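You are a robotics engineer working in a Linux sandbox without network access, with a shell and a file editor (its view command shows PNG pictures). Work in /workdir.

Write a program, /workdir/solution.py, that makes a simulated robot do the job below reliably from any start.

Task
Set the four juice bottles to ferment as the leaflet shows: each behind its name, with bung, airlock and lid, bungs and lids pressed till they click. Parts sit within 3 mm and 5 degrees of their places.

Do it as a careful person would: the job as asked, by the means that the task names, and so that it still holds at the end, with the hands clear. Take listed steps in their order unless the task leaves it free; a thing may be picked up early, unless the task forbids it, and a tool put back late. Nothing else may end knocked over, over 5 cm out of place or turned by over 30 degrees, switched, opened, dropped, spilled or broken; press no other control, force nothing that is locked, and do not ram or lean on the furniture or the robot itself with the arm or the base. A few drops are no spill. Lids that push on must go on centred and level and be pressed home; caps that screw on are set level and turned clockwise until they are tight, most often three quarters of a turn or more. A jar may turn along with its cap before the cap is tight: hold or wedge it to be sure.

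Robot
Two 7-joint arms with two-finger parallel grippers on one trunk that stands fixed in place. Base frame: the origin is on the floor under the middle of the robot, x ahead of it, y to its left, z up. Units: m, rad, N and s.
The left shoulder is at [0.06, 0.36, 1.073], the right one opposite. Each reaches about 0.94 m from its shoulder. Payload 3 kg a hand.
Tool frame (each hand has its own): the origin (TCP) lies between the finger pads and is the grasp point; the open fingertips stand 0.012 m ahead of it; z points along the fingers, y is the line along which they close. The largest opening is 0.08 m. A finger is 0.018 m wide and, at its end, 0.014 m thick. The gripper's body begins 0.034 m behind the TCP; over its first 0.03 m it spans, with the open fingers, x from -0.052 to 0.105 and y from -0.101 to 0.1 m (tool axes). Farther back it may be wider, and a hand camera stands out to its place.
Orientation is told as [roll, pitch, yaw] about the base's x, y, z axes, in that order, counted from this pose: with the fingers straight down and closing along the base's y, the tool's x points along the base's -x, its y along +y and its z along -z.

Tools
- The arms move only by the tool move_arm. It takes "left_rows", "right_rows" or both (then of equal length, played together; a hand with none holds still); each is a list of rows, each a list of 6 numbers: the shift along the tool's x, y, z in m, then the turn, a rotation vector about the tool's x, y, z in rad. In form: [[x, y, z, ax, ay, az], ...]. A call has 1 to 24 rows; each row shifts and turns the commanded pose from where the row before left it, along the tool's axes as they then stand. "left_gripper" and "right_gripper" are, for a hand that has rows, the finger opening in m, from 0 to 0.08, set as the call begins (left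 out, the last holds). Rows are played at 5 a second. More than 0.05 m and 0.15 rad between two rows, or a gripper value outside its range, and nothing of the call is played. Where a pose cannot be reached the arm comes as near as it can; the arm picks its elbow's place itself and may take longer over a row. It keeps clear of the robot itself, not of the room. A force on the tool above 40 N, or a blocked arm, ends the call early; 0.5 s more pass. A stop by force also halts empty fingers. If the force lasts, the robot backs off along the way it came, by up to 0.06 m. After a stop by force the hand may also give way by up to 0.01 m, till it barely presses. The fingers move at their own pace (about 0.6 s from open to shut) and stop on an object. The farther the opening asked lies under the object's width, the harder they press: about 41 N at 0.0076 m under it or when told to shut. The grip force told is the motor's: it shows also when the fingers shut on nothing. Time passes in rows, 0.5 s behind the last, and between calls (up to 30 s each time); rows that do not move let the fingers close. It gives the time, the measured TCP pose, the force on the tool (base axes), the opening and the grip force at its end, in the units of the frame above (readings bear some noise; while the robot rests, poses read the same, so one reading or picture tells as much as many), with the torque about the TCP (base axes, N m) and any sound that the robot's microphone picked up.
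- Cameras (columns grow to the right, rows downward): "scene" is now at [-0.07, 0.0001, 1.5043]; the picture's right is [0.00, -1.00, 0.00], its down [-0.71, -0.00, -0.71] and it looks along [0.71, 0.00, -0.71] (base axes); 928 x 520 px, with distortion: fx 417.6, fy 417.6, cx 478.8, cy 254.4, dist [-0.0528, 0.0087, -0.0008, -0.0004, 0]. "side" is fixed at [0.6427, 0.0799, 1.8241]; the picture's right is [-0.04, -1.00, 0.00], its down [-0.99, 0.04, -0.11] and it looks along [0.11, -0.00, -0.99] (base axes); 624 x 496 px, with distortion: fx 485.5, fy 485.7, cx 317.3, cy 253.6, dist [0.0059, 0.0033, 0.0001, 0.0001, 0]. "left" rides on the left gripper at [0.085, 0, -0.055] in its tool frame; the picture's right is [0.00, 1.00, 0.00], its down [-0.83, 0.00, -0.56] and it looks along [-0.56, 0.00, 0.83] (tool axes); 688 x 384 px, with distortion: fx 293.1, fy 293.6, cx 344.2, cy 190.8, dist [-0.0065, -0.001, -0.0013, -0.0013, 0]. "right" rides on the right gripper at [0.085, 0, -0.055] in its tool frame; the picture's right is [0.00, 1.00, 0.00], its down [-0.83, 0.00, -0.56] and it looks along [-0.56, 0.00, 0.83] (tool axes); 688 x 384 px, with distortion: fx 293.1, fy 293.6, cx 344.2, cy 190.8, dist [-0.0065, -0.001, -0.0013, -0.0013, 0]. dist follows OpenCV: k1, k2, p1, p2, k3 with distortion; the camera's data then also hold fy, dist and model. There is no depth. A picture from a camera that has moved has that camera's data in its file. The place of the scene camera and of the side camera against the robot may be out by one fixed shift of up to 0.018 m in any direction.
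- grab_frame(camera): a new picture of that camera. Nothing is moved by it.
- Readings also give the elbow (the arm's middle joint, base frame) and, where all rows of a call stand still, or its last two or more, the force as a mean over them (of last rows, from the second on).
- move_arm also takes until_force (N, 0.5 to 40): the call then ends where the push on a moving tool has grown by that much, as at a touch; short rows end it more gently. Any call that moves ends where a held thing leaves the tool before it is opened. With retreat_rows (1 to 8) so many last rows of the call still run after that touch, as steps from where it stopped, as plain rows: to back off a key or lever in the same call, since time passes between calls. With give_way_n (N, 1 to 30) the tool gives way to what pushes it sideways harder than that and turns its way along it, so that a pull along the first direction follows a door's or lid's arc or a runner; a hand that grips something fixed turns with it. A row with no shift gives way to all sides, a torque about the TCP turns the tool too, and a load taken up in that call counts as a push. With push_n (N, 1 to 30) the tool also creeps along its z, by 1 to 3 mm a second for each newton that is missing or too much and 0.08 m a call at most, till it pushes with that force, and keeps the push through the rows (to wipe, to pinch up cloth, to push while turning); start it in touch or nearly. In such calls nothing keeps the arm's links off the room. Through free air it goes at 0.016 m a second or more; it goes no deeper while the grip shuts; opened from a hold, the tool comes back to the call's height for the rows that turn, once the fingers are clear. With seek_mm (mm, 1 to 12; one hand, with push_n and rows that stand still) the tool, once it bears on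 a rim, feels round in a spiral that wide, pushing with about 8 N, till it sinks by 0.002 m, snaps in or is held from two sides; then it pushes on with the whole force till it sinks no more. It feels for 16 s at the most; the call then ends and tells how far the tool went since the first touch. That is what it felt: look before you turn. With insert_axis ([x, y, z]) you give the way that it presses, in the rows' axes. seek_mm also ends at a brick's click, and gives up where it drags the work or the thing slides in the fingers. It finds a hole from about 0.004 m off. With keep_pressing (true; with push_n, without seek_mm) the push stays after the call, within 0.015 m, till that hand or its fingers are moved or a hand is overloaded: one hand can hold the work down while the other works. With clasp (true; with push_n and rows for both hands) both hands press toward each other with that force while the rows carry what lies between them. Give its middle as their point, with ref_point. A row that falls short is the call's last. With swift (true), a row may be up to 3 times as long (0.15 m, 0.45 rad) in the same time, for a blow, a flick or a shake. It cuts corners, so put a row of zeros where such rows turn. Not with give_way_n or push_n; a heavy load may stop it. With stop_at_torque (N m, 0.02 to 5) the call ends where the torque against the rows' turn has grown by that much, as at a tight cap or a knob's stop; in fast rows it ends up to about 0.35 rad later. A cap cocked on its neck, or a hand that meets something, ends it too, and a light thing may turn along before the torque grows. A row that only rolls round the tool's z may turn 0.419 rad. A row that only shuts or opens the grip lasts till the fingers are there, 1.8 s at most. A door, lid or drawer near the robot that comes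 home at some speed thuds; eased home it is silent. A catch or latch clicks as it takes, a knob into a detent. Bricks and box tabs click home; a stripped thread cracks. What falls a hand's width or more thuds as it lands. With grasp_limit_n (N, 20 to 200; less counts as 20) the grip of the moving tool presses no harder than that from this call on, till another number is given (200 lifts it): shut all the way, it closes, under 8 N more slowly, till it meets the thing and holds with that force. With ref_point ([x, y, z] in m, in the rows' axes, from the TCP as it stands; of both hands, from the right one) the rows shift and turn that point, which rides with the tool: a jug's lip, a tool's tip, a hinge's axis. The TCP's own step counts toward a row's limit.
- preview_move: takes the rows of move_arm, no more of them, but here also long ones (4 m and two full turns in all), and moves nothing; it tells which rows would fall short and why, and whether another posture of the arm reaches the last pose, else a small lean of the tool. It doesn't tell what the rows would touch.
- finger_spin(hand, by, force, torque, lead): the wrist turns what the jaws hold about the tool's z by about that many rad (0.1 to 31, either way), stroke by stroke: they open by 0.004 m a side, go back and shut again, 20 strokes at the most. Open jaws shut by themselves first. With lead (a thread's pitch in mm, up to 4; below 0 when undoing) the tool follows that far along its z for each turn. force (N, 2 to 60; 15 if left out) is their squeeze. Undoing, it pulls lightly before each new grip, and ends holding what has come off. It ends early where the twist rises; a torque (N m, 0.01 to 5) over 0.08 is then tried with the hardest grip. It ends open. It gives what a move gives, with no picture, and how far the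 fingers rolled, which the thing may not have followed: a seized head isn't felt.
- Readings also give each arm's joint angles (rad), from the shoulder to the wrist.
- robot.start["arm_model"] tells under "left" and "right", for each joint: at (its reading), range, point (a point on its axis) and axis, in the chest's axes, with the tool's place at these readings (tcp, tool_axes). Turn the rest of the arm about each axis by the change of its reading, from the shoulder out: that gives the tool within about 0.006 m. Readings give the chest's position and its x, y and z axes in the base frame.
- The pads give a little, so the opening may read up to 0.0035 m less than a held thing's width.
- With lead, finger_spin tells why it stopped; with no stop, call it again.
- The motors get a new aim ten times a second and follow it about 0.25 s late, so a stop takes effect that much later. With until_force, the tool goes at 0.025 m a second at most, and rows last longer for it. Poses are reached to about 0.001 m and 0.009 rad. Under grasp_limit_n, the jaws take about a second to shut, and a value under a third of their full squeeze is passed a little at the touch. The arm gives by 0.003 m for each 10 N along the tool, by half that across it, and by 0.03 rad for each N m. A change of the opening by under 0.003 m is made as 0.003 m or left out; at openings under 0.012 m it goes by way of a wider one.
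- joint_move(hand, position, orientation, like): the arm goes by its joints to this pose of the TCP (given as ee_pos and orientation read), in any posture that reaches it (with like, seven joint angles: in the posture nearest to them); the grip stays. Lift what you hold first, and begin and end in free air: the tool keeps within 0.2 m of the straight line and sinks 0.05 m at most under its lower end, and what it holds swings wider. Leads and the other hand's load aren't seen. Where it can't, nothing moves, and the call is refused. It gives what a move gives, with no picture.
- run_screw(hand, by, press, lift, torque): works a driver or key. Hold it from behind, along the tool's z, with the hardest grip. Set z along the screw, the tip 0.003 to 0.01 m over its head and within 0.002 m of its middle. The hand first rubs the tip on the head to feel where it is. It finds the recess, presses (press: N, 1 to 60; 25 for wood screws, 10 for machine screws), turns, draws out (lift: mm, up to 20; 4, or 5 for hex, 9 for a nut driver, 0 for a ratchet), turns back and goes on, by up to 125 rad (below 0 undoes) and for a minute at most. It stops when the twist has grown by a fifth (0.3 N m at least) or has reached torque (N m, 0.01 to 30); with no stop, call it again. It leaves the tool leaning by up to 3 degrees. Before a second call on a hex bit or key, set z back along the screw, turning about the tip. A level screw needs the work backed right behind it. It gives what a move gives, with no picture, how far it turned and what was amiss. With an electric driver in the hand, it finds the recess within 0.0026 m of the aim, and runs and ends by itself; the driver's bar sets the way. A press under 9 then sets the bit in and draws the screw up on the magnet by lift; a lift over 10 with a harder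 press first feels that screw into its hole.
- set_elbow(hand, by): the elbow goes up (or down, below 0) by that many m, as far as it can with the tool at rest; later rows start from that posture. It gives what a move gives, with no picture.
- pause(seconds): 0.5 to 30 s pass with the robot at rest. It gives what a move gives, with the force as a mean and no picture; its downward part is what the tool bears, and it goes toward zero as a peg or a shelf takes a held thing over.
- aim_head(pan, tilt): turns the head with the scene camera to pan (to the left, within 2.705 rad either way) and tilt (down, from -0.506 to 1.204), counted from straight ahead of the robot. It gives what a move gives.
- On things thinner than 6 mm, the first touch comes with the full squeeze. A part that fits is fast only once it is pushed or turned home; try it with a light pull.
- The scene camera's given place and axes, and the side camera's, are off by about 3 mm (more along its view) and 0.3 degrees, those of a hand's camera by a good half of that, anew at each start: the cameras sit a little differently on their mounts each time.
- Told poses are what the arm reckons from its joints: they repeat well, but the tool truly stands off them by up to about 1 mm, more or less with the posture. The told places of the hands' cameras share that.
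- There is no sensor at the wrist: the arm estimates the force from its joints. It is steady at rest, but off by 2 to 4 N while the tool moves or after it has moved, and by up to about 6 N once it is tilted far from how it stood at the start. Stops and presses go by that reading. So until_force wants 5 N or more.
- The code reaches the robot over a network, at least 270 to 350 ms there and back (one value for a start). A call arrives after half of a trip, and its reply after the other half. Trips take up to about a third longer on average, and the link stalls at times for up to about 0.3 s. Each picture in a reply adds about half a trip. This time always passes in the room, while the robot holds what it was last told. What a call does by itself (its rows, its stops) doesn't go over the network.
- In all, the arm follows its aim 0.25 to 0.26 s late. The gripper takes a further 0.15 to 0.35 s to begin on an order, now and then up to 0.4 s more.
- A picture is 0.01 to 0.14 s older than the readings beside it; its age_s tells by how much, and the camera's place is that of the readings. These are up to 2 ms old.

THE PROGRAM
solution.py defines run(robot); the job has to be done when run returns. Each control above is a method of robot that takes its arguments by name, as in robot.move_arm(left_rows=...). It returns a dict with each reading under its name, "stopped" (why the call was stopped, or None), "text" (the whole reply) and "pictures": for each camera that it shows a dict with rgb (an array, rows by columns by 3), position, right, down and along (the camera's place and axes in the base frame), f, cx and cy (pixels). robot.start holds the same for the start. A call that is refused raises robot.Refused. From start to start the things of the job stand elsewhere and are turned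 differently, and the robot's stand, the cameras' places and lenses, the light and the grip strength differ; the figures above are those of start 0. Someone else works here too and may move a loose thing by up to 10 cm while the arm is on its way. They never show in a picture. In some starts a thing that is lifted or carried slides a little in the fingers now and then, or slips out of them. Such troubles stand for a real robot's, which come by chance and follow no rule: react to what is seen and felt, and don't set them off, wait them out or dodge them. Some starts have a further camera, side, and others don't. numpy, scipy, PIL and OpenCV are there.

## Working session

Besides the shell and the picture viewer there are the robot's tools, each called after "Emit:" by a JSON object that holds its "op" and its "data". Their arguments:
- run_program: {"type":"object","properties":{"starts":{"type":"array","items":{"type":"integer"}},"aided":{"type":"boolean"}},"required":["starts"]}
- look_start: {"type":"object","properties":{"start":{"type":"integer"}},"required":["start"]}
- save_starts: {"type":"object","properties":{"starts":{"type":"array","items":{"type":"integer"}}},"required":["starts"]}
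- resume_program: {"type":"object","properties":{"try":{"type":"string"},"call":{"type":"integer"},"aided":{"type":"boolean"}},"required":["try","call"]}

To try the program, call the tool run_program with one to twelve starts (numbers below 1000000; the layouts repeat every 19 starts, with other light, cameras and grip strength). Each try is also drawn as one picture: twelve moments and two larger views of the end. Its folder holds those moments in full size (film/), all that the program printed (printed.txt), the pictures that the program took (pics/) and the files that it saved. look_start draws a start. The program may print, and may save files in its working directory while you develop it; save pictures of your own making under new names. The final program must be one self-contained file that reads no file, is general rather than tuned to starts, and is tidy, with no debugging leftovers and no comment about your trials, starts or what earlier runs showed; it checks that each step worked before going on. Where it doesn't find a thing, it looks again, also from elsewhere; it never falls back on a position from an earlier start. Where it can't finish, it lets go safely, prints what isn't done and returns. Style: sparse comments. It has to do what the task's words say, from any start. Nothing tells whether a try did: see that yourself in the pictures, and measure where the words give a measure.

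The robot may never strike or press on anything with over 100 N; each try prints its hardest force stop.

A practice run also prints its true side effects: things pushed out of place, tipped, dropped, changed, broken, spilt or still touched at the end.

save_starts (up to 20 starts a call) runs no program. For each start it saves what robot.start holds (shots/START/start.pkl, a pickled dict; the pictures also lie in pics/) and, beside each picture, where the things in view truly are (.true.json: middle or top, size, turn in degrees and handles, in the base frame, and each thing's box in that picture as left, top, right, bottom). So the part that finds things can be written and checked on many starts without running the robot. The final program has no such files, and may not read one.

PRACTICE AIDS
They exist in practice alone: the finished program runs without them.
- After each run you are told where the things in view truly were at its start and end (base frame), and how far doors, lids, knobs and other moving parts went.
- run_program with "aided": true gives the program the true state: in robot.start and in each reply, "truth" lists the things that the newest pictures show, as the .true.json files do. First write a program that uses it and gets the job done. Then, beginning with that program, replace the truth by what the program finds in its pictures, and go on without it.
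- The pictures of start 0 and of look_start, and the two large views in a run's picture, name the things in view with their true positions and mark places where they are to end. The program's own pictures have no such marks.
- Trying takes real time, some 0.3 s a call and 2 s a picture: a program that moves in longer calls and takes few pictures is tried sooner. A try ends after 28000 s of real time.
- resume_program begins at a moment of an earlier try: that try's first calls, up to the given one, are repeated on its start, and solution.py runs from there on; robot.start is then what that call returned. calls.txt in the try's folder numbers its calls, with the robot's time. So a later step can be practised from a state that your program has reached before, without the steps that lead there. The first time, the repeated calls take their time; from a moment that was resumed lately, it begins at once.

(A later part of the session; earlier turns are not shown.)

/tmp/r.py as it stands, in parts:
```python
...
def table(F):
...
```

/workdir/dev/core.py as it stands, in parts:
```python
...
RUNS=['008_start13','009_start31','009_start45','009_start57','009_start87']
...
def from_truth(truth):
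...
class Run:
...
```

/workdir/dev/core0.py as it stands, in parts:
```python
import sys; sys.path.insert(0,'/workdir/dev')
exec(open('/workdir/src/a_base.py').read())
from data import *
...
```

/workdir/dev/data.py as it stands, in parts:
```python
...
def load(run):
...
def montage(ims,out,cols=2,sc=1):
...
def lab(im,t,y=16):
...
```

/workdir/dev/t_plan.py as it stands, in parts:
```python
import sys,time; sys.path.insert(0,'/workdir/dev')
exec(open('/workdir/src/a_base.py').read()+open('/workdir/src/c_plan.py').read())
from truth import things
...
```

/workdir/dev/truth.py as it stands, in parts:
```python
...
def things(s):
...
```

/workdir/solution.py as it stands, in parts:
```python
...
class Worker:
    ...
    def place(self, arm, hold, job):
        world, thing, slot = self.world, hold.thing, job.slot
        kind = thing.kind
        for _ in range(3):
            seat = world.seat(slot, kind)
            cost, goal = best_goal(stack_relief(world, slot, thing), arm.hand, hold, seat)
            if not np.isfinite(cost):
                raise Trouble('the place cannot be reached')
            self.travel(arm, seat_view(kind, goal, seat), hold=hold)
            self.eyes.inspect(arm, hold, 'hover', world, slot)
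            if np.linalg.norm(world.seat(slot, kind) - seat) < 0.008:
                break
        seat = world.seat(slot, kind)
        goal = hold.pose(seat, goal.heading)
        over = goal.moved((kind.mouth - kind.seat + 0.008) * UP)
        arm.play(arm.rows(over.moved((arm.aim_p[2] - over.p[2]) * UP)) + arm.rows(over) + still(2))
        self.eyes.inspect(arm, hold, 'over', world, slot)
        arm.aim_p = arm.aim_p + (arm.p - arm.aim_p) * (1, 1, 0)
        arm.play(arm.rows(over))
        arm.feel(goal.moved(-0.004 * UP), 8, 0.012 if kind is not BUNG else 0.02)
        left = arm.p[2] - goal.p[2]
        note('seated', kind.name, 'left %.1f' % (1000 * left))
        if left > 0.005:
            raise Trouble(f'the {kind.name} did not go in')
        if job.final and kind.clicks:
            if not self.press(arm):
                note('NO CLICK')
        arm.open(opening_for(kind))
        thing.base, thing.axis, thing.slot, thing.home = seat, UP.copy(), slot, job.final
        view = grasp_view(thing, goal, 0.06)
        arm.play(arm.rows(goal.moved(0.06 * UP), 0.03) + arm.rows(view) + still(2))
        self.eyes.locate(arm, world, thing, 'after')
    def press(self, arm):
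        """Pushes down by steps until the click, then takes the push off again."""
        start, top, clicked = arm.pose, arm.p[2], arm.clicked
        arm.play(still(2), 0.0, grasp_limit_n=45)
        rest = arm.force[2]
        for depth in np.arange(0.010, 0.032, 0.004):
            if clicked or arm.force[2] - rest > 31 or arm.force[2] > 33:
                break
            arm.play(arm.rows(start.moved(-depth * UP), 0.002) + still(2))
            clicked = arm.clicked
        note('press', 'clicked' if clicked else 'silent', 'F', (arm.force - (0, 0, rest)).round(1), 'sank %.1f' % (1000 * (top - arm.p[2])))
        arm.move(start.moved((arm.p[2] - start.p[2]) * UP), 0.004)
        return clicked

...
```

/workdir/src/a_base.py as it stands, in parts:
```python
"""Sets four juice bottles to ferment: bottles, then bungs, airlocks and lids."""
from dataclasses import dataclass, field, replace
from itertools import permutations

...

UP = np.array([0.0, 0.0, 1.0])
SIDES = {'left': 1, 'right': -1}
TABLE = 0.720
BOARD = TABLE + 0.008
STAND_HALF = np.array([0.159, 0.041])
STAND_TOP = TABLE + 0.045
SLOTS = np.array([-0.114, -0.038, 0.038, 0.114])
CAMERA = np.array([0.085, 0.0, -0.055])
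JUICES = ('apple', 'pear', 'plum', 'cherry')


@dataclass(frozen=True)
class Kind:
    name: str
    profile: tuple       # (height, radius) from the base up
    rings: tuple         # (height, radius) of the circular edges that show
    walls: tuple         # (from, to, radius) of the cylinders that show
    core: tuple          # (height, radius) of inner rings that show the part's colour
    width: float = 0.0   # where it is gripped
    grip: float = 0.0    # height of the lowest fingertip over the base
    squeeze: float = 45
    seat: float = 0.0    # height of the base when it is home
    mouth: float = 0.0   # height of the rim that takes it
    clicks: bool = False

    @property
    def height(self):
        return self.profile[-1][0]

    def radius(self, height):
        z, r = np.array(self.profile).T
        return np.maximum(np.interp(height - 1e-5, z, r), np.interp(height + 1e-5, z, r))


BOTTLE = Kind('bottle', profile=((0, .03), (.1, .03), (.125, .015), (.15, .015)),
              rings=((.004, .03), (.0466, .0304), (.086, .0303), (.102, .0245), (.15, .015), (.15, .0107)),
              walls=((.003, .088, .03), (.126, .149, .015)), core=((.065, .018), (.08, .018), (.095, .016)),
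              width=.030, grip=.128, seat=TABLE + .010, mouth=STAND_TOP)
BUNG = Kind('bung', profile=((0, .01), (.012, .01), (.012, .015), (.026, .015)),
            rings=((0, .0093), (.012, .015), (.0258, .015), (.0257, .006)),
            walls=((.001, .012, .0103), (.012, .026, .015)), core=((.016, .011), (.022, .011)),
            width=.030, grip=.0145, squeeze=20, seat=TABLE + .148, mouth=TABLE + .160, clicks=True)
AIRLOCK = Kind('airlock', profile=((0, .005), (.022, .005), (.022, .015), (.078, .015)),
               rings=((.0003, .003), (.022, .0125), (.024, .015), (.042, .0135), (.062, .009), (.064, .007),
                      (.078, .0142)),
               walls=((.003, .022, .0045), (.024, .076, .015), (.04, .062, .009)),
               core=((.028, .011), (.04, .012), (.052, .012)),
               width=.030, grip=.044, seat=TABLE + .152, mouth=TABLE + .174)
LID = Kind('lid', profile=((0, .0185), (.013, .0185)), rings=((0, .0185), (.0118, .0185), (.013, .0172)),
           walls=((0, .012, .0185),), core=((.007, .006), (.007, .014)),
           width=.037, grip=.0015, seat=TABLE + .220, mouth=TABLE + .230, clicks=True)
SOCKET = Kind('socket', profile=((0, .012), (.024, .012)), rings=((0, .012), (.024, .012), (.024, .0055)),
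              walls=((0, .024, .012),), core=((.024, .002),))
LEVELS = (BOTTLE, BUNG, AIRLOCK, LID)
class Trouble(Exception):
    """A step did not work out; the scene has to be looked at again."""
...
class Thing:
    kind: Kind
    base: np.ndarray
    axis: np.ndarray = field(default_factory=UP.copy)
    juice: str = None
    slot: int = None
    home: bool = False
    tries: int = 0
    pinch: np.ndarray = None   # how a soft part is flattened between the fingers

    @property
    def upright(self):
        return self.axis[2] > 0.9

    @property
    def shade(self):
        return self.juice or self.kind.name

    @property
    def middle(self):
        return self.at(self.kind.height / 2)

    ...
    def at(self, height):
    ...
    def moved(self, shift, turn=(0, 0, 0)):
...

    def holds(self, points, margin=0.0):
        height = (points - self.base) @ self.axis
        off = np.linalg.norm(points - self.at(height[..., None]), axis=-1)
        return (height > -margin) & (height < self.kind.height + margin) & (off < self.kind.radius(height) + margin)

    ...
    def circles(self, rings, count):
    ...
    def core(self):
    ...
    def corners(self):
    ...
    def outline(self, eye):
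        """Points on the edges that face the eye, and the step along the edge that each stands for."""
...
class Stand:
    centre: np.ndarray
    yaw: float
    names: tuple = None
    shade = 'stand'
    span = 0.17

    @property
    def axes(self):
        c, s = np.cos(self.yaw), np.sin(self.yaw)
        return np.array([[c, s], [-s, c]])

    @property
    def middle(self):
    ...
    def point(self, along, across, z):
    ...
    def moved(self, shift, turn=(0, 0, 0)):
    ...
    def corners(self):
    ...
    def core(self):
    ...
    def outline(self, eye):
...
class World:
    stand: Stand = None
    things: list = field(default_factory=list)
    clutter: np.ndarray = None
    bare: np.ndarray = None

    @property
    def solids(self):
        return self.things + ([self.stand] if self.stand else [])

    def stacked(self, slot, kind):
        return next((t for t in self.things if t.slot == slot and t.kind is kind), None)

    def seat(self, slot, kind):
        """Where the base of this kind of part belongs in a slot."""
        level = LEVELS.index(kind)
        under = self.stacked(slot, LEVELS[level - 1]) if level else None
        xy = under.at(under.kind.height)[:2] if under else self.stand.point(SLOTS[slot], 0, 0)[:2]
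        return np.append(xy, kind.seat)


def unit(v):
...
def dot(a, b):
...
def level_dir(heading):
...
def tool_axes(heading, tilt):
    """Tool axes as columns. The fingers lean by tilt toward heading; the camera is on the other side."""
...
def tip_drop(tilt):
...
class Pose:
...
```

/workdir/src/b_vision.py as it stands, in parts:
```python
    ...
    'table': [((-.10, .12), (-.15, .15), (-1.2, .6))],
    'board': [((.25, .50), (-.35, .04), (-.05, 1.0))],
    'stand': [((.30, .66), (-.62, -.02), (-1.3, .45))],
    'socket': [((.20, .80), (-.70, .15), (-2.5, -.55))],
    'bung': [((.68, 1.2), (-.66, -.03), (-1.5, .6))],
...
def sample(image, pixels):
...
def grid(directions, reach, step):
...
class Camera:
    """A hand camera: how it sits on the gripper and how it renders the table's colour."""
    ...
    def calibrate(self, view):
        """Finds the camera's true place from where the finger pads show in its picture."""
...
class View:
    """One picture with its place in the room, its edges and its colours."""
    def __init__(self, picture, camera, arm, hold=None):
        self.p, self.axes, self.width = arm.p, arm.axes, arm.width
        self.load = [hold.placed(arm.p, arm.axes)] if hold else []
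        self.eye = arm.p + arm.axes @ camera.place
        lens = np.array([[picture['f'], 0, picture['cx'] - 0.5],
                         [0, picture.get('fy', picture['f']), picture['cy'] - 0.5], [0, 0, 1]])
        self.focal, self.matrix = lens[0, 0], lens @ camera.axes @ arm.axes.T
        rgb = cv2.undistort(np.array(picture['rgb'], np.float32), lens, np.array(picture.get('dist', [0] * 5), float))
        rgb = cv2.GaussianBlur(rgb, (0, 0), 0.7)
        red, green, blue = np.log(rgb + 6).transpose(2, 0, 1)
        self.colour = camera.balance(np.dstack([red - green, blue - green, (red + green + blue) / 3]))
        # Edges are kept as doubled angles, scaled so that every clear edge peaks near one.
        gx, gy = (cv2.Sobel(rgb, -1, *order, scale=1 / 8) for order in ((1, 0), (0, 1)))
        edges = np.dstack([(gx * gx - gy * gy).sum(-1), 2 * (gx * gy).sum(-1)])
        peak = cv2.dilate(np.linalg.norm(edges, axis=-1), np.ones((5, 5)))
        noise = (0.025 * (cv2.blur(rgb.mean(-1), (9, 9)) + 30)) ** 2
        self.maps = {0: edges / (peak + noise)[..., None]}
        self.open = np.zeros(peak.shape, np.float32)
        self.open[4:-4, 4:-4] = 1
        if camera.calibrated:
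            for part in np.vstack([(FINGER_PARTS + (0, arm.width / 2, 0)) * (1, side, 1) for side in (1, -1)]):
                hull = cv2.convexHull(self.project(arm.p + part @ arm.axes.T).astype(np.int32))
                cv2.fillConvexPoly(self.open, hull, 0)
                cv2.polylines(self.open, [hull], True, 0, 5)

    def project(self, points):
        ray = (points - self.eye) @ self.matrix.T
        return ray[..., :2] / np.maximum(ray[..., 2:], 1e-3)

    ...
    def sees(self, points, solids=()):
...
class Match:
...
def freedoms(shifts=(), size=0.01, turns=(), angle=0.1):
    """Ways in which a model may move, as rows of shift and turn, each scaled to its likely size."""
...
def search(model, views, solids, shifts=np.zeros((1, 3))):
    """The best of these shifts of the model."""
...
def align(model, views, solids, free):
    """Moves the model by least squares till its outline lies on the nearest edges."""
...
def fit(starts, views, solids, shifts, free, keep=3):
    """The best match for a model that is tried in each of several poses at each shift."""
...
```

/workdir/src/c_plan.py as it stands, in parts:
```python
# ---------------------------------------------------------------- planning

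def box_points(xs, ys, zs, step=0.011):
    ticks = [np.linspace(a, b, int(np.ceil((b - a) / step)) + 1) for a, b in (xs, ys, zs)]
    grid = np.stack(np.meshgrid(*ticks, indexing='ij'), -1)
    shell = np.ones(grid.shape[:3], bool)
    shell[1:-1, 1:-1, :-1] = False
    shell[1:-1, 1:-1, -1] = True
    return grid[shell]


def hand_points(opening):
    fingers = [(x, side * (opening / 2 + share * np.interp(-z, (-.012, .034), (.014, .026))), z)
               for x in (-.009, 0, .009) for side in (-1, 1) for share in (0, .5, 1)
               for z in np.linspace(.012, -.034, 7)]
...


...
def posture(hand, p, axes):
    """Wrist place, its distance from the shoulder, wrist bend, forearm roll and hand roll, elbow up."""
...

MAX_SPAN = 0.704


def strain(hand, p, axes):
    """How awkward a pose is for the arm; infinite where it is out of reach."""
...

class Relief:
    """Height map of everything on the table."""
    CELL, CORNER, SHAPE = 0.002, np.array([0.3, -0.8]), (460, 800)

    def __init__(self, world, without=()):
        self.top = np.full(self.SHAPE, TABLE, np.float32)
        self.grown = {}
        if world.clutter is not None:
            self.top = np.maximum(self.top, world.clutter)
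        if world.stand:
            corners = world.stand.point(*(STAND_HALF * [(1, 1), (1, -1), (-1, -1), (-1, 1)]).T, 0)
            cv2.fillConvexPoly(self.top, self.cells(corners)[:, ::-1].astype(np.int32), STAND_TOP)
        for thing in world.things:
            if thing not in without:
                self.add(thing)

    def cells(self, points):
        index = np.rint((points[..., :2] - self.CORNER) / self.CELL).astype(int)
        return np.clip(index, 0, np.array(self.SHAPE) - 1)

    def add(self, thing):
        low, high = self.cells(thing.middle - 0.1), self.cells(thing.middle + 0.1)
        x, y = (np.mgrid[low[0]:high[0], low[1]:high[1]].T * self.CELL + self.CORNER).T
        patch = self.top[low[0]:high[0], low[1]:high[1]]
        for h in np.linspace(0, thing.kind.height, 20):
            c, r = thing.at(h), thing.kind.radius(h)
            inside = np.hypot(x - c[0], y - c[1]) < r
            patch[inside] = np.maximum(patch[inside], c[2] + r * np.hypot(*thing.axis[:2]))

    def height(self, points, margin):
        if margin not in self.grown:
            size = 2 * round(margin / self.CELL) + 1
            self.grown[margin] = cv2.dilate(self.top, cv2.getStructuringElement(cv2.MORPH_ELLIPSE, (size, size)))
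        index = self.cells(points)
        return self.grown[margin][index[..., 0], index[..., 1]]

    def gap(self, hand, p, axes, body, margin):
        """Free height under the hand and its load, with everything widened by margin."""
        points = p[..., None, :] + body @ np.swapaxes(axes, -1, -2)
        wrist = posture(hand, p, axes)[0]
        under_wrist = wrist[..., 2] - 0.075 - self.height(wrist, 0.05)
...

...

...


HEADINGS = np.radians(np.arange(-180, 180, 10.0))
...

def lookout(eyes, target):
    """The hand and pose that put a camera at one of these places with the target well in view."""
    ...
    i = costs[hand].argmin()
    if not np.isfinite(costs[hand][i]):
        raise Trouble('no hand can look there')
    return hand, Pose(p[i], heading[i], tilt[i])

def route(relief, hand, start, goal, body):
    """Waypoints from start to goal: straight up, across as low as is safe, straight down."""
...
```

View /workdir/start0/pics/000_scene.png

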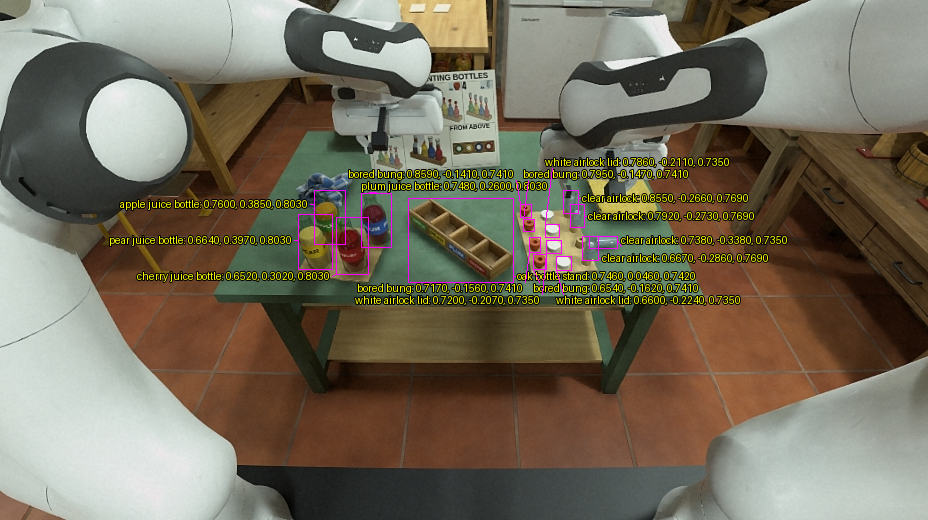

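```bash
cd /workdir; python3 dev/data.py dev/a.png 3 0.85 009_start45:survey; python3 - <<'E'
import sys; sys.path.insert(0,'dev')
from data import load
for run in ['008_start13','009_start31','009_start45','009_start57','009_start87']:
    L,G=load(run); print(run,[e['n'] for e in G if e.get('tag') in('survey','trouble')], L[-1]['reply'].get('clock'), len(L), len(G))
E
grep -h "TROUBLE\|!!\|SLID\|SEAT\|OFF" runs/009_start*/printed.txt | cut -c1-220 | head -50
```

```text
008_start13 [3, 5, 7, 10, 12, 14] 646.3 359 119
009_start31 [3, 5, 7, 10, 12, 14, 225, 230, 232, 234, 237, 239, 241, 253, 258, 260, 262, 265, 267, 269] 725.9 378 119
009_start45 [3, 5, 7, 10, 12, 14, 219, 224, 226, 228, 231, 233, 235] 669.4 339 104
009_start57 [3, 5, 7, 10, 12, 14, 192, 197, 199, 201, 204, 206, 208] 748.8 397 121
009_start87 [3, 5, 7, 10, 12, 14, 370, 375, 377, 379, 382, 384, 386, 395, 400, 402, 404, 407, 409, 411, 420, 425, 427, 429, 432, 434, 436, 445, 450, 452, 454, 457, 459, 461, 470, 475, 477, 479, 482, 484, 486, 495, 500, 502, 504, 507, 509, 511] 989.8 513 166
[31 61s] SLID hover bottle tool mm [ 2.  -1.1 -0.1] tilt 0 expected 0 width 0.0286
[224 426s] OFF far airlock [ 0.714 -0.242  0.743] ([0.7, -0.242, 0.743], 90)
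[224 426s] TROUBLE the airlock has moved
[252 481s] !! move_arm stopped in row 14 (right hand): the held thing left the tool; the commanded pose is now the measured one [] [[0.438, 0.881, 0.129, 1.056, -0.119, 0.866, 0.037]]
[252 481s] TROUBLE stopped in row 14 (right hand): the held thing left the tool; the commanded pose is now the measured one
[218 439s] !! move_arm stopped in row 16 (right hand): the held thing left the tool; the commanded pose is now the measured one [] [[0.202, 0.695, 0.209, 1.414, -0.548, 1.114, -1.293]]
[218 439s] TROUBLE stopped in row 16 (right hand): the held thing left the tool; the commanded pose is now the measured one
[191 356s] TROUBLE the fingers met something
[369 712s] !! move_arm stopped in row 10 (right hand): the held thing left the tool; the commanded pose is now the measured one [] [[0.67, 0.702, -0.15, 1.445, 0.033, 0.845, 0.408]]
[369 712s] TROUBLE stopped in row 10 (right hand): the held thing left the tool; the commanded pose is now the measured one
[394 762s] TROUBLE the lid was missed
[419 810s] TROUBLE the lid was missed
[444 858s] TROUBLE the lid was missed
[469 905s] TROUBLE the lid was missed
[494 952s] TROUBLE the lid was missed
```

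View /workdir/dev/a.png

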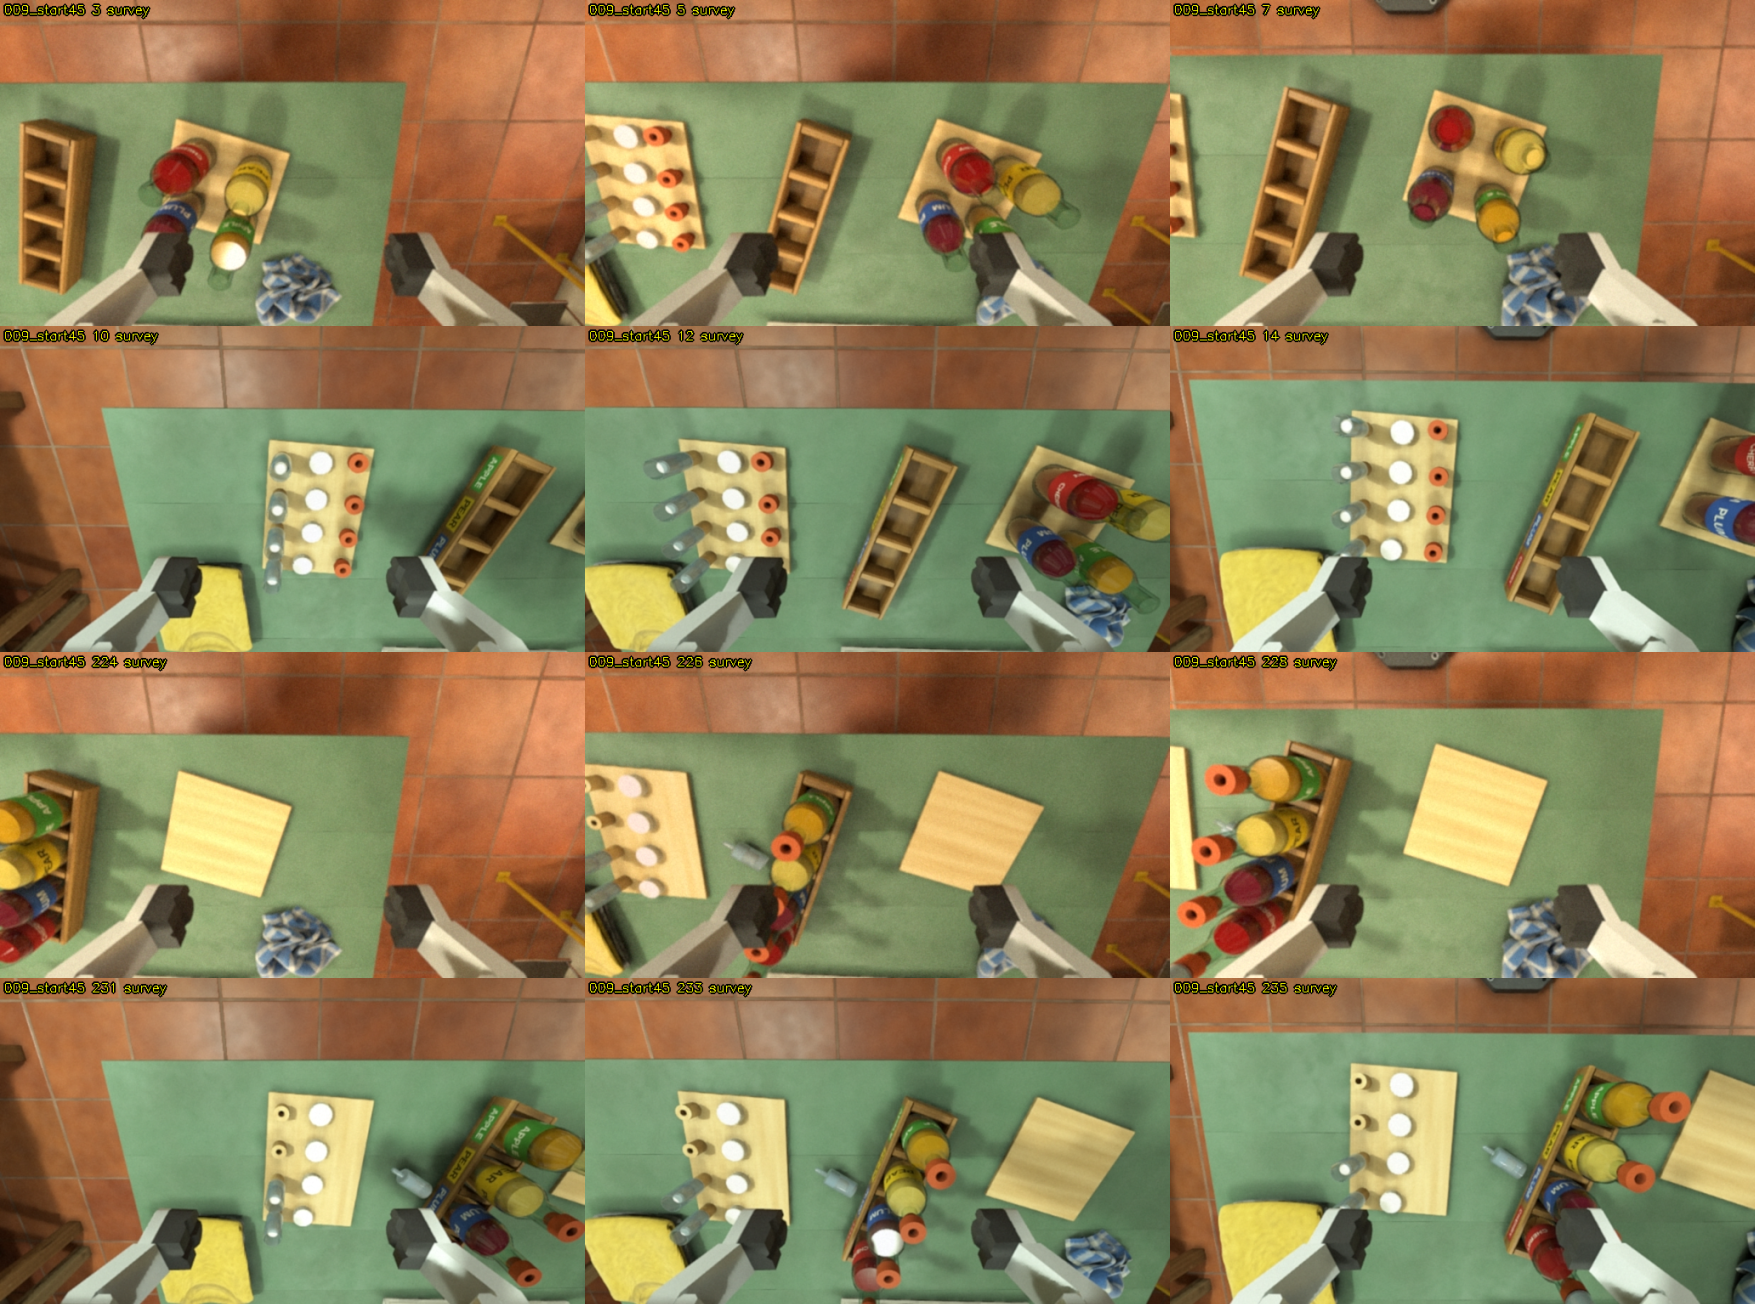

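```bash
cd /workdir; mkdir -p old && cp -r src old/src_v1 && python3 - <<'E'
import re
def sub(path, a, b, n=1):
    s=open(path).read(); assert s.count(a)>=1, (path,a); open(path,'w').write(s.replace(a,b,n))
A='src/a_base.py'
sub(A,"from dataclasses import dataclass, field, replace\n","from copy import copy\nfrom dataclasses import dataclass, field, replace\nfrom functools import lru_cache\n")
sub(A,"UP = np.array([0.0, 0.0, 1.0])\n","XYZ = np.eye(3)\nXY, UP = XYZ[:2], XYZ[2]\n")
sub(A,"JUICES = (","CELL, CORNER, MAP_SHAPE = 0.002, np.array([0.3, -0.8]), (460, 800)\nJUICES = (")
sub(A,"""    tries: int = 0
    pinch: np.ndarray = None   # how a soft part is flattened between the fingers

    @property
    def upright(self):
        return self.axis[2] > 0.9
""","""    passing: bool = False      # rests in a slot on its way from one hand to the other
    doubted: bool = False
    presses: int = 0
    tried: tuple = ()          # headings of the grasps tried on it where it now is
    pinch: np.ndarray = None   # how a soft part is flattened between the fingers

    @property
    def upright(self):
        return self.axis[2] > 0.9

    @property
    def inverted(self):
        return self.axis[2] < -0.9

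    @property
    def lying(self):
        return not (self.upright or self.inverted)

    @property
    def heading(self):
        return np.arctan2(self.axis[1], self.axis[0]) if self.lying else 0.0
""")
sub(A,"""    def holds(self, points, margin=0.0):
        height =""","""    def swung(self, pivot, turn):
        rotation = Rotation.from_rotvec(turn)
        return replace(self, base=pivot + rotation.apply(self.base - pivot), axis=rotation.apply(self.axis))

    def holds(self, points, margin=0.0):
        height =""")
sub(A,"""    names: tuple = None
""","""    names: tuple = None
    doubted: bool = False
""")
sub(A,"""    bare: np.ndarray = None

    @property
    def solids(self):
        return self.things + ([self.stand] if self.stand else [])
""","""    bare: np.ndarray = None
    ghosts: list = field(default_factory=list)   # things that a close look did not bear out

    @property
    def solids(self):
        return self.things + ([self.stand] if self.stand else [])

    def others(self, solid):
        return [other for other in self.solids if other is not solid]

    def missing(self, kind):
        return 4 - sum(t.kind is kind for t in self.things)

    def done(self, slot, kind):
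        return any(t.slot == slot and t.kind is kind and t.home for t in self.things)
""")
sub(A,'''    def seat(self, slot, kind):
        """Where the base of this kind of part belongs in a slot."""
        level = LEVELS.index(kind)
        under = self.stacked(slot, LEVELS[level - 1]) if level else None
        xy = under.at(under.kind.height)[:2] if under else self.stand.point(SLOTS[slot], 0, 0)[:2]
        return np.append(xy, kind.seat)
''','''    def under(self, slot, kind):
        return self.stand if kind is BOTTLE else self.stacked(slot, LEVELS[LEVELS.index(kind) - 1])

    def seat(self, slot, kind):
        """Where the base of this kind of part belongs in a slot."""
        under = self.under(slot, kind)
        top = under.at(under.kind.height) if isinstance(under, Thing) else self.stand.point(SLOTS[slot], 0, 0)
        return np.append(top[:2], kind.seat)

    def sits_well(self, thing):
        off = thing.base - self.seat(thing.slot, thing.kind)
        return (np.hypot(*off[:2]) < (0.0022 if thing.kind is BOTTLE else 0.004)
                and abs(off[2]) < 0.004 and thing.axis[2] > np.cos(0.1))
''')
s=open(A).read(); i=s.index("@dataclass\nclass Hold:")
s=s[:i]+'''@dataclass
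class Hold:
    """How a part sits in the fingers: its base and axis in tool axes."""
    thing: Thing
    base: np.ndarray
    axis: np.ndarray
    squash: float = 0.0

    @property
    def tilt(self):
        """The hand's tilt at which the part is upright."""
        return np.arctan2(-self.axis[0], -self.axis[2])

    def pose(self, base, heading):
        return Pose(base - tool_axes(heading, self.tilt) @ self.base, heading, self.tilt)

    def placed(self, p, axes):
        pinch = XYZ - self.squash * np.outer(axes[:, 1], axes[:, 1])
        return replace(self.thing, base=p + axes @ self.base, axis=axes @ self.axis, pinch=pinch)

    def points(self):
        kind = self.thing.kind
        heights = np.union1d([h for h, _ in kind.profile], np.arange(0, kind.height, 0.015))
        return self.placed(np.zeros(3), XYZ).circles([(h, kind.radius(h)) for h in heights] + [(0, 0)], 16)


def hold_at(thing, p, axes):
    """The hold that results when the fingers close here: they centre the part and square it up."""
    middle, axis = (thing.middle - p) @ axes * (1, 0, 1), thing.axis @ axes
    axis = unit(axis * ((0, 1, 0) if abs(axis[1]) > 0.8 else (1, 0, 1)))
    return Hold(thing, middle - axis * thing.kind.height / 2, axis)


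def cells(points):
    index = np.rint((points[..., :2] - CORNER) / CELL).astype(int)
    return np.clip(index, 0, np.array(MAP_SHAPE) - 1)


def disc(radius):
    return cv2.getStructuringElement(cv2.MORPH_ELLIPSE, (2 * radius + 1,) * 2)


'''
open(A,'w').write(s)

B='src/b_vision.py'
sub(B,"""        self.p, self.axes, self.width = arm.p, arm.axes, arm.width
        self.load = [hold.placed(arm.p, arm.axes)] if hold else []
        self.eye = arm.p + arm.axes @ camera.place
        lens =""","""        lens =""")
sub(B,"""        self.focal, self.matrix = lens[0, 0], lens @ camera.axes @ arm.axes.T
""","""        self.focal, self.lens, self.place, self.width = lens[0, 0], lens @ camera.axes, camera.place, arm.width
        self.put(arm.p, arm.axes, hold)
""")
sub(B,"""    def project(self, points):""","""    def put(self, p, axes, hold):
        self.p, self.axes, self.eye, self.matrix = p, axes, p + axes @ self.place, self.lens @ axes.T
        self.load = [hold.placed(p, axes)] if hold else []
        return self

    def project(self, points):""")
sub(B,"""'board': [((.25, .50), (-.35, .04), (-.05, 1.0))],
""","""'board': [((.25, .50), (-.35, .04), (-.05, 1.0))],
    'wood': [((.18, .60), (-.45, .08), (-.9, 1.0))],
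""")
E
cat > src/b2_chart.py <<'E'
# ---------------------------------------------------------------- finding things

CLEAR_EDGE = {BOTTLE: 0.24, BUNG: 0.32, AIRLOCK: 0.18, LID: 0.3, SOCKET: 0.28}
LABELS = np.array([(-0.3, -0.65), (0.38, -1.15), (-0.1, 0.65), (1.25, 0.0)])
PLATES = np.array([(-0.05, -0.35), (0.38, -0.95), (0.08, 0.38), (0.8, 0.0)])
STAND_FREEDOMS = freedoms(XY, 0.01, [UP])


def plane(z):
    """Every second cell of the table's map, at this height."""
    xy = np.moveaxis(np.mgrid[:MAP_SHAPE[0]:2, :MAP_SHAPE[1]:2], 0, -1) * CELL + CORNER
    return np.dstack([xy, np.full(xy.shape[:2], z)])


def layers(views, shade, z):
    """For each view, where the level z shows this colour."""
    return np.array([sample(view.shade(shade) * view.open, view.project(plane(z))) for view in views])


def peaks(values, radius, count):
    index = np.argwhere((values == cv2.dilate(values, disc(radius))) & (values > 0))
    return index[np.argsort(-values[tuple(index.T)])[:count]]


def plausible(match):
    model = match.model
    if isinstance(model, Stand):
        return match.edge > 0.3 and match.fill > 0.4
    return match.edge > CLEAR_EDGE[model.kind] and match.fill > (0.15 if model.kind is BOTTLE else 0.3)


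def resting(kind, xy, axis, floor=TABLE):
    thing = Thing(kind, np.append(xy, 0) - axis * kind.height / 2, axis)
    return thing.moved((floor - thing.bottom) * UP)


def resting_freedoms(thing):
    if thing.slot is not None:
        return freedoms(XYZ, (0.005, 0.005, 0.0015), XY, 0.01)
    if thing.lying:
        return freedoms(XYZ, (0.01, 0.01, 0.004), [UP, unit(np.cross(UP, thing.axis))], (0.2, 0.04))
    return freedoms(XYZ, (0.01, 0.01, 0.003))


def settled(thing):
    """The thing set on the support that it is next to."""
    floors = np.array([TABLE, BOARD])
    if thing.slot is not None or (thing.kind is AIRLOCK and thing.upright):
        floors = np.array([BOARD + 0.002 if thing.slot is None else thing.kind.seat])
    gap = min(floors - (thing.bottom if thing.lying else min(thing.base[2], thing.at(thing.kind.height)[2])), key=abs)
    return thing.moved(gap * UP) if abs(gap) < (0.002 if thing.lying else 0.004) else thing


def identify(kind, spot, views, solids):
    """The best match for a part near this spot, standing if that fits well, else in any resting pose."""
    best = Match(None, 0, 0, 0)
    if spot[2] > STAND_TOP or kind is not AIRLOCK:
        floors = [BOARD + 0.002] if kind is AIRLOCK else [TABLE, BOARD]
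        starts = [resting(kind, spot[:2], UP, floor) for floor in floors]
        best = fit(starts, views, solids, grid(XY, 0.016, 0.002), resting_freedoms, keep=2)
        if kind not in (BUNG, LID) or best.edge > 0.55 or best.fill < 0.3:
            return best
    ways = level_dir(np.radians(np.arange(0, 360, 15)))
    axes = [unit(way + rise * UP) for way in ways for rise in ((0, 0.44) if kind is BUNG else (0,))]
    body = 0.011 if kind is AIRLOCK else 0
    starts = [resting(kind, (spot - body * axis)[:2], axis, TABLE + 0.002) for axis in axes]
    starts += [resting(kind, spot[:2], -UP, floor) for floor in (TABLE, BOARD)]
    fallen = fit(starts, views, solids, grid(XY, 0.012, 0.003), resting_freedoms, keep=4)
    return max(best, fallen, key=lambda match: match.score)


def refit(thing, views, world, reach):
    """The best match for a known thing within reach of where it was."""
    starts = [thing]
    if thing.lying:
        reverse = thing.swung(thing.at(thing.kind.height - 0.028), np.pi * UP) if thing.kind is AIRLOCK else thing
        starts = [start.moved(0, turn * UP) for start in {thing, reverse} for turn in (-0.3, -0.15, 0, 0.15, 0.3)]
    if thing.slot is None and thing.kind is not SOCKET:
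        starts += [start.moved((0.008 if thing.bottom < TABLE + 0.004 else -0.008) * UP) for start in starts]
    return fit(starts, views, world.others(thing), grid(XY, reach, max(0.001, reach / 8)), resting_freedoms)


def adopt(thing, model):
    model = settled(model)
    thing.base, thing.axis = model.base, model.axis


def confirm(thing, views, world, reach):
    """Updates a thing's place from these pictures; false if they show that it is not there."""
    match = refit(thing, views, world, reach)
    if plausible(match) and match.shown > 0.2:
        adopt(thing, match.model)
        return True
    return search(thing, views, world.others(thing)).shown < 0.3


def audit(view, world):
    """Raises Trouble if something near the hand is plainly gone from its place."""
    for solid in world.solids:
        if not solid.doubted and solid.shade != 'socket' and np.linalg.norm(solid.middle - view.eye) < 0.35:
            match = search(solid, [view], world.others(solid), grid(XY, 0.004, 0.002))
            if match.shown > 0.5 and match.edge < 0.12 and match.fill < 0.4:
                solid.doubted = True
                raise Trouble(f'something has moved: {solid.shade}')


def inspect(view, hold):
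    """Updates how the held part sits in the fingers."""
    part, across = view.load[0], view.axes[:, 1]
    views, ways = [copy(view).put(view.p, view.axes, None)], np.array([np.cross(across, part.axis), part.axis])
    match = align(part, views, [], freedoms(ways, (0.0003, 0.001), [across], 0.004))
    slides = np.mgrid[-0.012:0.013:0.002, -min(0.036, part.kind.height):0.013:0.002].reshape(2, -1).T
    slides = slides[np.argsort(np.linalg.norm(slides, axis=1))]
    starts = [part.swung(view.p, angle * across) for angle in np.radians(np.arange(-40, 41, 5))]
    slid = fit(starts, views, [], slides @ ways, freedoms(ways, 0.002, [across], 0.04))
    if slid.edge > 1.2 * match.edge + 0.03:
        match = slid
    if match.edge > 0.2:
        hold.base, hold.axis = (match.model.base - view.p) @ view.axes, match.model.axis @ view.axes
    view.put(view.p, view.axes, hold)


def find(kind, views, world):
    """Adds the missing things of a kind to the world, wherever on the table they are."""
    heights = {BOTTLE: (.09,), AIRLOCK: (.05, .017), SOCKET: (.032,)}.get(kind, (.017,))
    size = {BOTTLE: 4, SOCKET: 0.8}.get(kind, 2)
    spots = []
    for z in TABLE + np.array(heights) if world.missing(kind) > 0 else []:
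        seen = np.sort(layers(views, kind.name, z), 0)[-3:].mean(0)
        blob = cv2.GaussianBlur(seen, (0, 0), size) - cv2.GaussianBlur(seen, (0, 0), 3 * size) - 0.06
        points = plane(z)
        blob[(points[..., 0] < 0.46) | (points[..., 0] > 1.08) | (np.abs(points[..., 1]) > 0.66)] = 0
        spots += [(blob[i, j], points[i, j]) for i, j in peaks(blob, 4, 24)]
    matches = []
    for _, spot in sorted(spots, key=lambda pair: -pair[0])[:30]:
        clear = [match.model for match in matches if match.edge > CLEAR_EDGE[kind] + 0.1]
        if len(clear) >= world.missing(kind):
            break
        if not any(solid.holds(spot, 0.004) for solid in (world.things if kind is BOTTLE else world.solids) + clear):
            match = identify(kind, spot, views, world.solids)
            if plausible(match) and match.shown > 0.8:
                matches.append(match)
    for match in sorted(matches, key=lambda match: -match.score):
        taken = [t for t in world.things if t.kind is not AIRLOCK or kind is not SOCKET]
        taken += [t for t in world.ghosts if t.kind is kind]
        if world.missing(kind) > 0 and not any(t.holds(match.model.middle, 0.006) for t in taken):
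            world.things.append(settled(match.model))


def find_stand(views, world):
    if world.stand:
        match = fit([world.stand], views, world.things, grid(XY, 0.004, 0.002), STAND_FREEDOMS)
        if match.edge > 0.4 and np.linalg.norm(match.model.middle - world.stand.middle) < 0.008:
            return match.model
    covered = 1 - layers(views, 'table', STAND_TOP - 0.01).max(0)
    covered += np.sort(layers(views, 'stand', STAND_TOP - 0.01), 0)[-3:].mean(0)
    offsets = np.moveaxis(np.mgrid[-48:49, -48:49], 0, -1) * 2 * CELL
    yaws, responses = np.radians(np.arange(0, 180, 4.0)), []
    for yaw in yaws:
        beyond = (np.abs(offsets @ Stand(np.zeros(2), yaw).axes.T) - STAND_HALF).max(-1)
        inside, around = beyond < 0, (beyond > 0.006) & (beyond < 0.03)
        responses.append(cv2.filter2D(covered, -1, np.float32(inside / inside.sum() - around / around.sum())))
    best, which = np.max(responses, 0), np.argmax(responses, 0)
    starts = [Stand(plane(0)[i, j, :2], yaws[which[i, j]] + turn)
              for i, j in peaks(best, 8, 5) for turn in np.radians(np.arange(-6, 7, 2))]
    match = fit(starts, views, world.things, grid(XY, 0.021, 0.003), STAND_FREEDOMS, keep=6)
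    return match.model if plausible(match) else None


def find_stacks(views, world):
    """Sorts the bottles that are in the stand into its slots and finds what sits on them."""
    for thing in list(world.things):
        if thing.kind is BOTTLE:
            near = np.linalg.norm(world.stand.point(SLOTS, 0, BOTTLE.seat) - thing.base, axis=1) < 0.012
            thing.slot = int(np.argmax(near)) if near.any() else None
            thing.home &= thing.slot is not None
            adopt(thing, thing)
    for kind in LEVELS[1:]:
        for slot in range(4):
            under, thing = world.under(slot, kind), world.stacked(slot, kind)
            if thing and not under:
                world.things.remove(thing)
            elif under and not thing and world.missing(kind) > 0:
                seated = Thing(kind, world.seat(slot, kind), slot=slot)
                starts = [seated.moved(rise * UP) for rise in np.arange(0, kind.mouth - kind.seat + 0.002, 0.004)]
                match = fit(starts, views, world.solids, grid(XY, 0.004, 0.002), resting_freedoms)
                if plausible(match) and match.shown > 0.5:
                    world.things.append(settled(match.model))
                    under.home = True


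def colours_at(points, views, solids):
    return np.vstack([sample(view.colour, view.project(points[view.sees(points, solids)]))[:, :2] for view in views])


def likeness(colours, references):
    """The share of these colours that lies nearest to each reference."""
    distance = np.linalg.norm(colours[:, None] - references, axis=-1)
    return ((distance == distance.min(1, keepdims=True)) & (distance < 0.35)).sum(0) / (len(colours) + 3)


def best_order(scores):
    return max(permutations(range(4), len(scores)), key=lambda order: sum(row[i] for row, i in zip(scores, order)))


def name_bottles(views, world):
    bottles, scores = [t for t in world.things if t.kind is BOTTLE], []
    for bottle in bottles:
        label = bottle.circles([(h, 0.031) for h in (.051, .056, .076, .081)], 24)
        fill = [search(replace(bottle, juice=juice), views, world.others(bottle)).fill for juice in JUICES]
        known = [bottle.home and bottle.juice == juice for juice in JUICES]
        scores.append(likeness(colours_at(label, views, world.solids), LABELS) + 0.5 * np.array(fill) + known)
    for bottle, i in zip(bottles, best_order(scores)):
        bottle.juice = JUICES[i]


def read_plates(view, world, side):
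    """The names on one side of the stand, or None where that side shows none."""
    along, z = (a.ravel() for a in np.meshgrid(np.linspace(-.026, .026, 14), TABLE + np.linspace(.012, .03, 7)))
    plates = [world.stand.point(slot + along, side * 0.0405, z) for slot in SLOTS]
    scores = np.array([likeness(colours_at(plate, [view], world.things), PLATES) for plate in plates])
    order = best_order(scores)
    return tuple(JUICES[i] for i in order) if np.sort(scores[range(4), order])[1] > 0.35 else None


def hulls(mask, area):
    filled = np.zeros(mask.shape, np.uint8)
    mask = cv2.morphologyEx(cv2.morphologyEx(np.uint8(mask), cv2.MORPH_OPEN, disc(1)), cv2.MORPH_CLOSE, disc(2))
    for contour in cv2.findContours(mask, cv2.RETR_EXTERNAL, cv2.CHAIN_APPROX_SIMPLE)[0]:
        if cv2.contourArea(contour) > area:
            cv2.fillConvexPoly(filled, cv2.convexHull(contour), 1)
    return filled > 0


def map_ground(views, world):
    """Heights of what is neither stand nor part, and where the table is bare."""
    points = plane(TABLE)
    framed, seen, bare, board, wood, white = (np.zeros(points.shape[:2], np.float32) for _ in range(6))
    for view in views:
        free = view.open.copy()
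        for solid in world.solids:
            hull = cv2.convexHull(np.clip(view.project(solid.corners()), -3000, 3000).astype(np.int32))
            cv2.fillConvexPoly(free, hull, 0)
        pixels, raised = view.project(points), view.project(plane(BOARD))
        framed += sample(view.open, pixels) > 0.9
        seen += sample(free, pixels) > 0.9
        bare += sample(view.shade('table') * free, pixels) > 0.7
        white += sample(view.shade('lid') * free, pixels) > 0.5
        board += sample(view.shade('board') * free, raised) > 0.5
        wood += sample(view.shade('wood') * free, raised) > 0.5
    bare = cv2.morphologyEx(np.uint8(bare > 0), cv2.MORPH_OPEN, disc(1)) > 0
    covered = ~bare & (np.cumsum(bare, 0) > 0)
    boards = hulls(covered & (board > 0.3 * seen), 300) | (covered & (wood > 0.5 * seen))
    cloth = cv2.morphologyEx(np.uint8(covered & (seen > 0) & ~boards), cv2.MORPH_OPEN, disc(3))
    heights = np.where(cloth, np.minimum(0.03 + 0.001 * cv2.distanceTransform(cloth, cv2.DIST_L2, 3), 0.05), 0.008 * boards)
    # The leaflet leans back from its foot; so may anything in the unseen far part.
    far = covered & (points[..., 0] > 0.88)
    leaflet = hulls(far & (white > 0.5 * seen), 60) | (far & (framed == 0))
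    leaflet = np.maximum.accumulate(cv2.morphologyEx(np.uint8(leaflet), cv2.MORPH_OPEN, np.ones((3, 15))), 0)
    heights = np.maximum(heights, np.minimum(np.cumsum(leaflet, 0) * 2 * CELL * 1.8, 0.28))
    return [cv2.resize(np.float32(m), MAP_SHAPE[::-1], interpolation=cv2.INTER_NEAREST) for m in (TABLE + heights, bare)]


def chart(views, world):
    """Brings the world up to date; what is still in its place keeps its record."""
    for thing in list(world.things):
        if thing.kind is SOCKET or not confirm(thing, views, world, 0.006):
            world.things.remove(thing)
    find(BOTTLE, views, world)
    world.stand = find_stand(views, world)
    name_bottles(views, world)
    if world.stand:
        find_stacks(views, world)
    find(AIRLOCK, views, world)
    world.things += [Thing(SOCKET, np.append(t.base[:2], BOARD)) for t in world.things
                     if t.kind is AIRLOCK and t.upright and t.slot is None]
    for kind in (BUNG, LID, SOCKET):
        find(kind, views, world)
    world.clutter, world.bare = map_ground(views, world)


E
python3 - <<'E'
def sub(path, a, b, n=1):
    s=open(path).read(); assert s.count(a)>=1, (path,a); open(path,'w').write(s.replace(a,b,n))
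C='/workdir/src/c_plan.py'
s=open(C).read()
head=s[:s.index("class Relief:")].replace("def hand_points(opening):","@lru_cache(maxsize=64)\ndef hand_points(opening):").replace("    grid = np.stack(np.meshgrid(*ticks, indexing='ij'), -1)\n    shell = np.ones(grid.shape[:3], bool)\n    shell[1:-1, 1:-1, :-1] = False\n    shell[1:-1, 1:-1, -1] = True\n    return grid[shell]","    points = np.stack(np.meshgrid(*ticks, indexing='ij'), -1)\n    shell = np.ones(points.shape[:3], bool)\n    shell[1:-1, 1:-1, :-1] = False\n    return points[shell]")
head=head.replace("MAX_SPAN = 0.704\n\n\n","").replace("# ---------------------------------------------------------------- planning\n\n","# ---------------------------------------------------------------- planning\n\nMAX_SPAN = 0.704\nHEADINGS = np.radians(np.arange(-180, 180, 10.0))\n\n\n")
tail=s[s.index("def lookout("):]
mid='''class Relief:
    """Height map of everything on the table."""

    def __init__(self, world, without=()):
        self.top = np.full(MAP_SHAPE, TABLE, np.float32) if world.clutter is None else world.clutter.copy()
        self.grown = {}
        if world.stand:
            cv2.fillConvexPoly(self.top, cells(world.stand.corners()[:4])[:, ::-1].astype(np.int32), STAND_TOP)
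        for thing in world.things:
            if thing not in without:
                self.add(thing)

    def add(self, thing):
        low, high = cells(thing.middle - 0.1), cells(thing.middle + 0.1)
        x, y = (np.mgrid[low[0]:high[0], low[1]:high[1]].T * CELL + CORNER).T
        patch = self.top[low[0]:high[0], low[1]:high[1]]
        for h in np.linspace(0, thing.kind.height, 20):
            c, r = thing.at(h), thing.kind.radius(h)
            inside = np.hypot(x - c[0], y - c[1]) < r
            patch[inside] = np.maximum(patch[inside], c[2] + r * np.hypot(*thing.axis[:2]))

    def height(self, points, margin):
        if margin not in self.grown:
            self.grown[margin] = cv2.dilate(self.top, disc(round(margin / CELL)))
        index = cells(points)
        return self.grown[margin][index[..., 0], index[..., 1]]

    def gap(self, hand, p, axes, body, margin):
        """Free height under the hand and its load, with everything widened by margin."""
        points = p[..., None, :] + body @ np.swapaxes(axes, -1, -2)
        wrist = posture(hand, p, axes)[0]
        under_wrist = wrist[..., 2] - 0.075 - self.height(wrist, 0.05)
        return np.minimum((points[..., 2] - self.height(points, margin)).min(-1), under_wrist)

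    def crowding(self, hand, p, axes, body):
        cost = np.where(self.gap(hand, p, axes, body, 0.002) < 0.001, np.inf, 0)
        for margin, weight in ((0.004, 6), (0.008, 2), (0.014, 0.5)) if np.isfinite(cost).any() else ():
            cost += weight * (self.gap(hand, p, axes, body, margin) < 0.001)
        return cost

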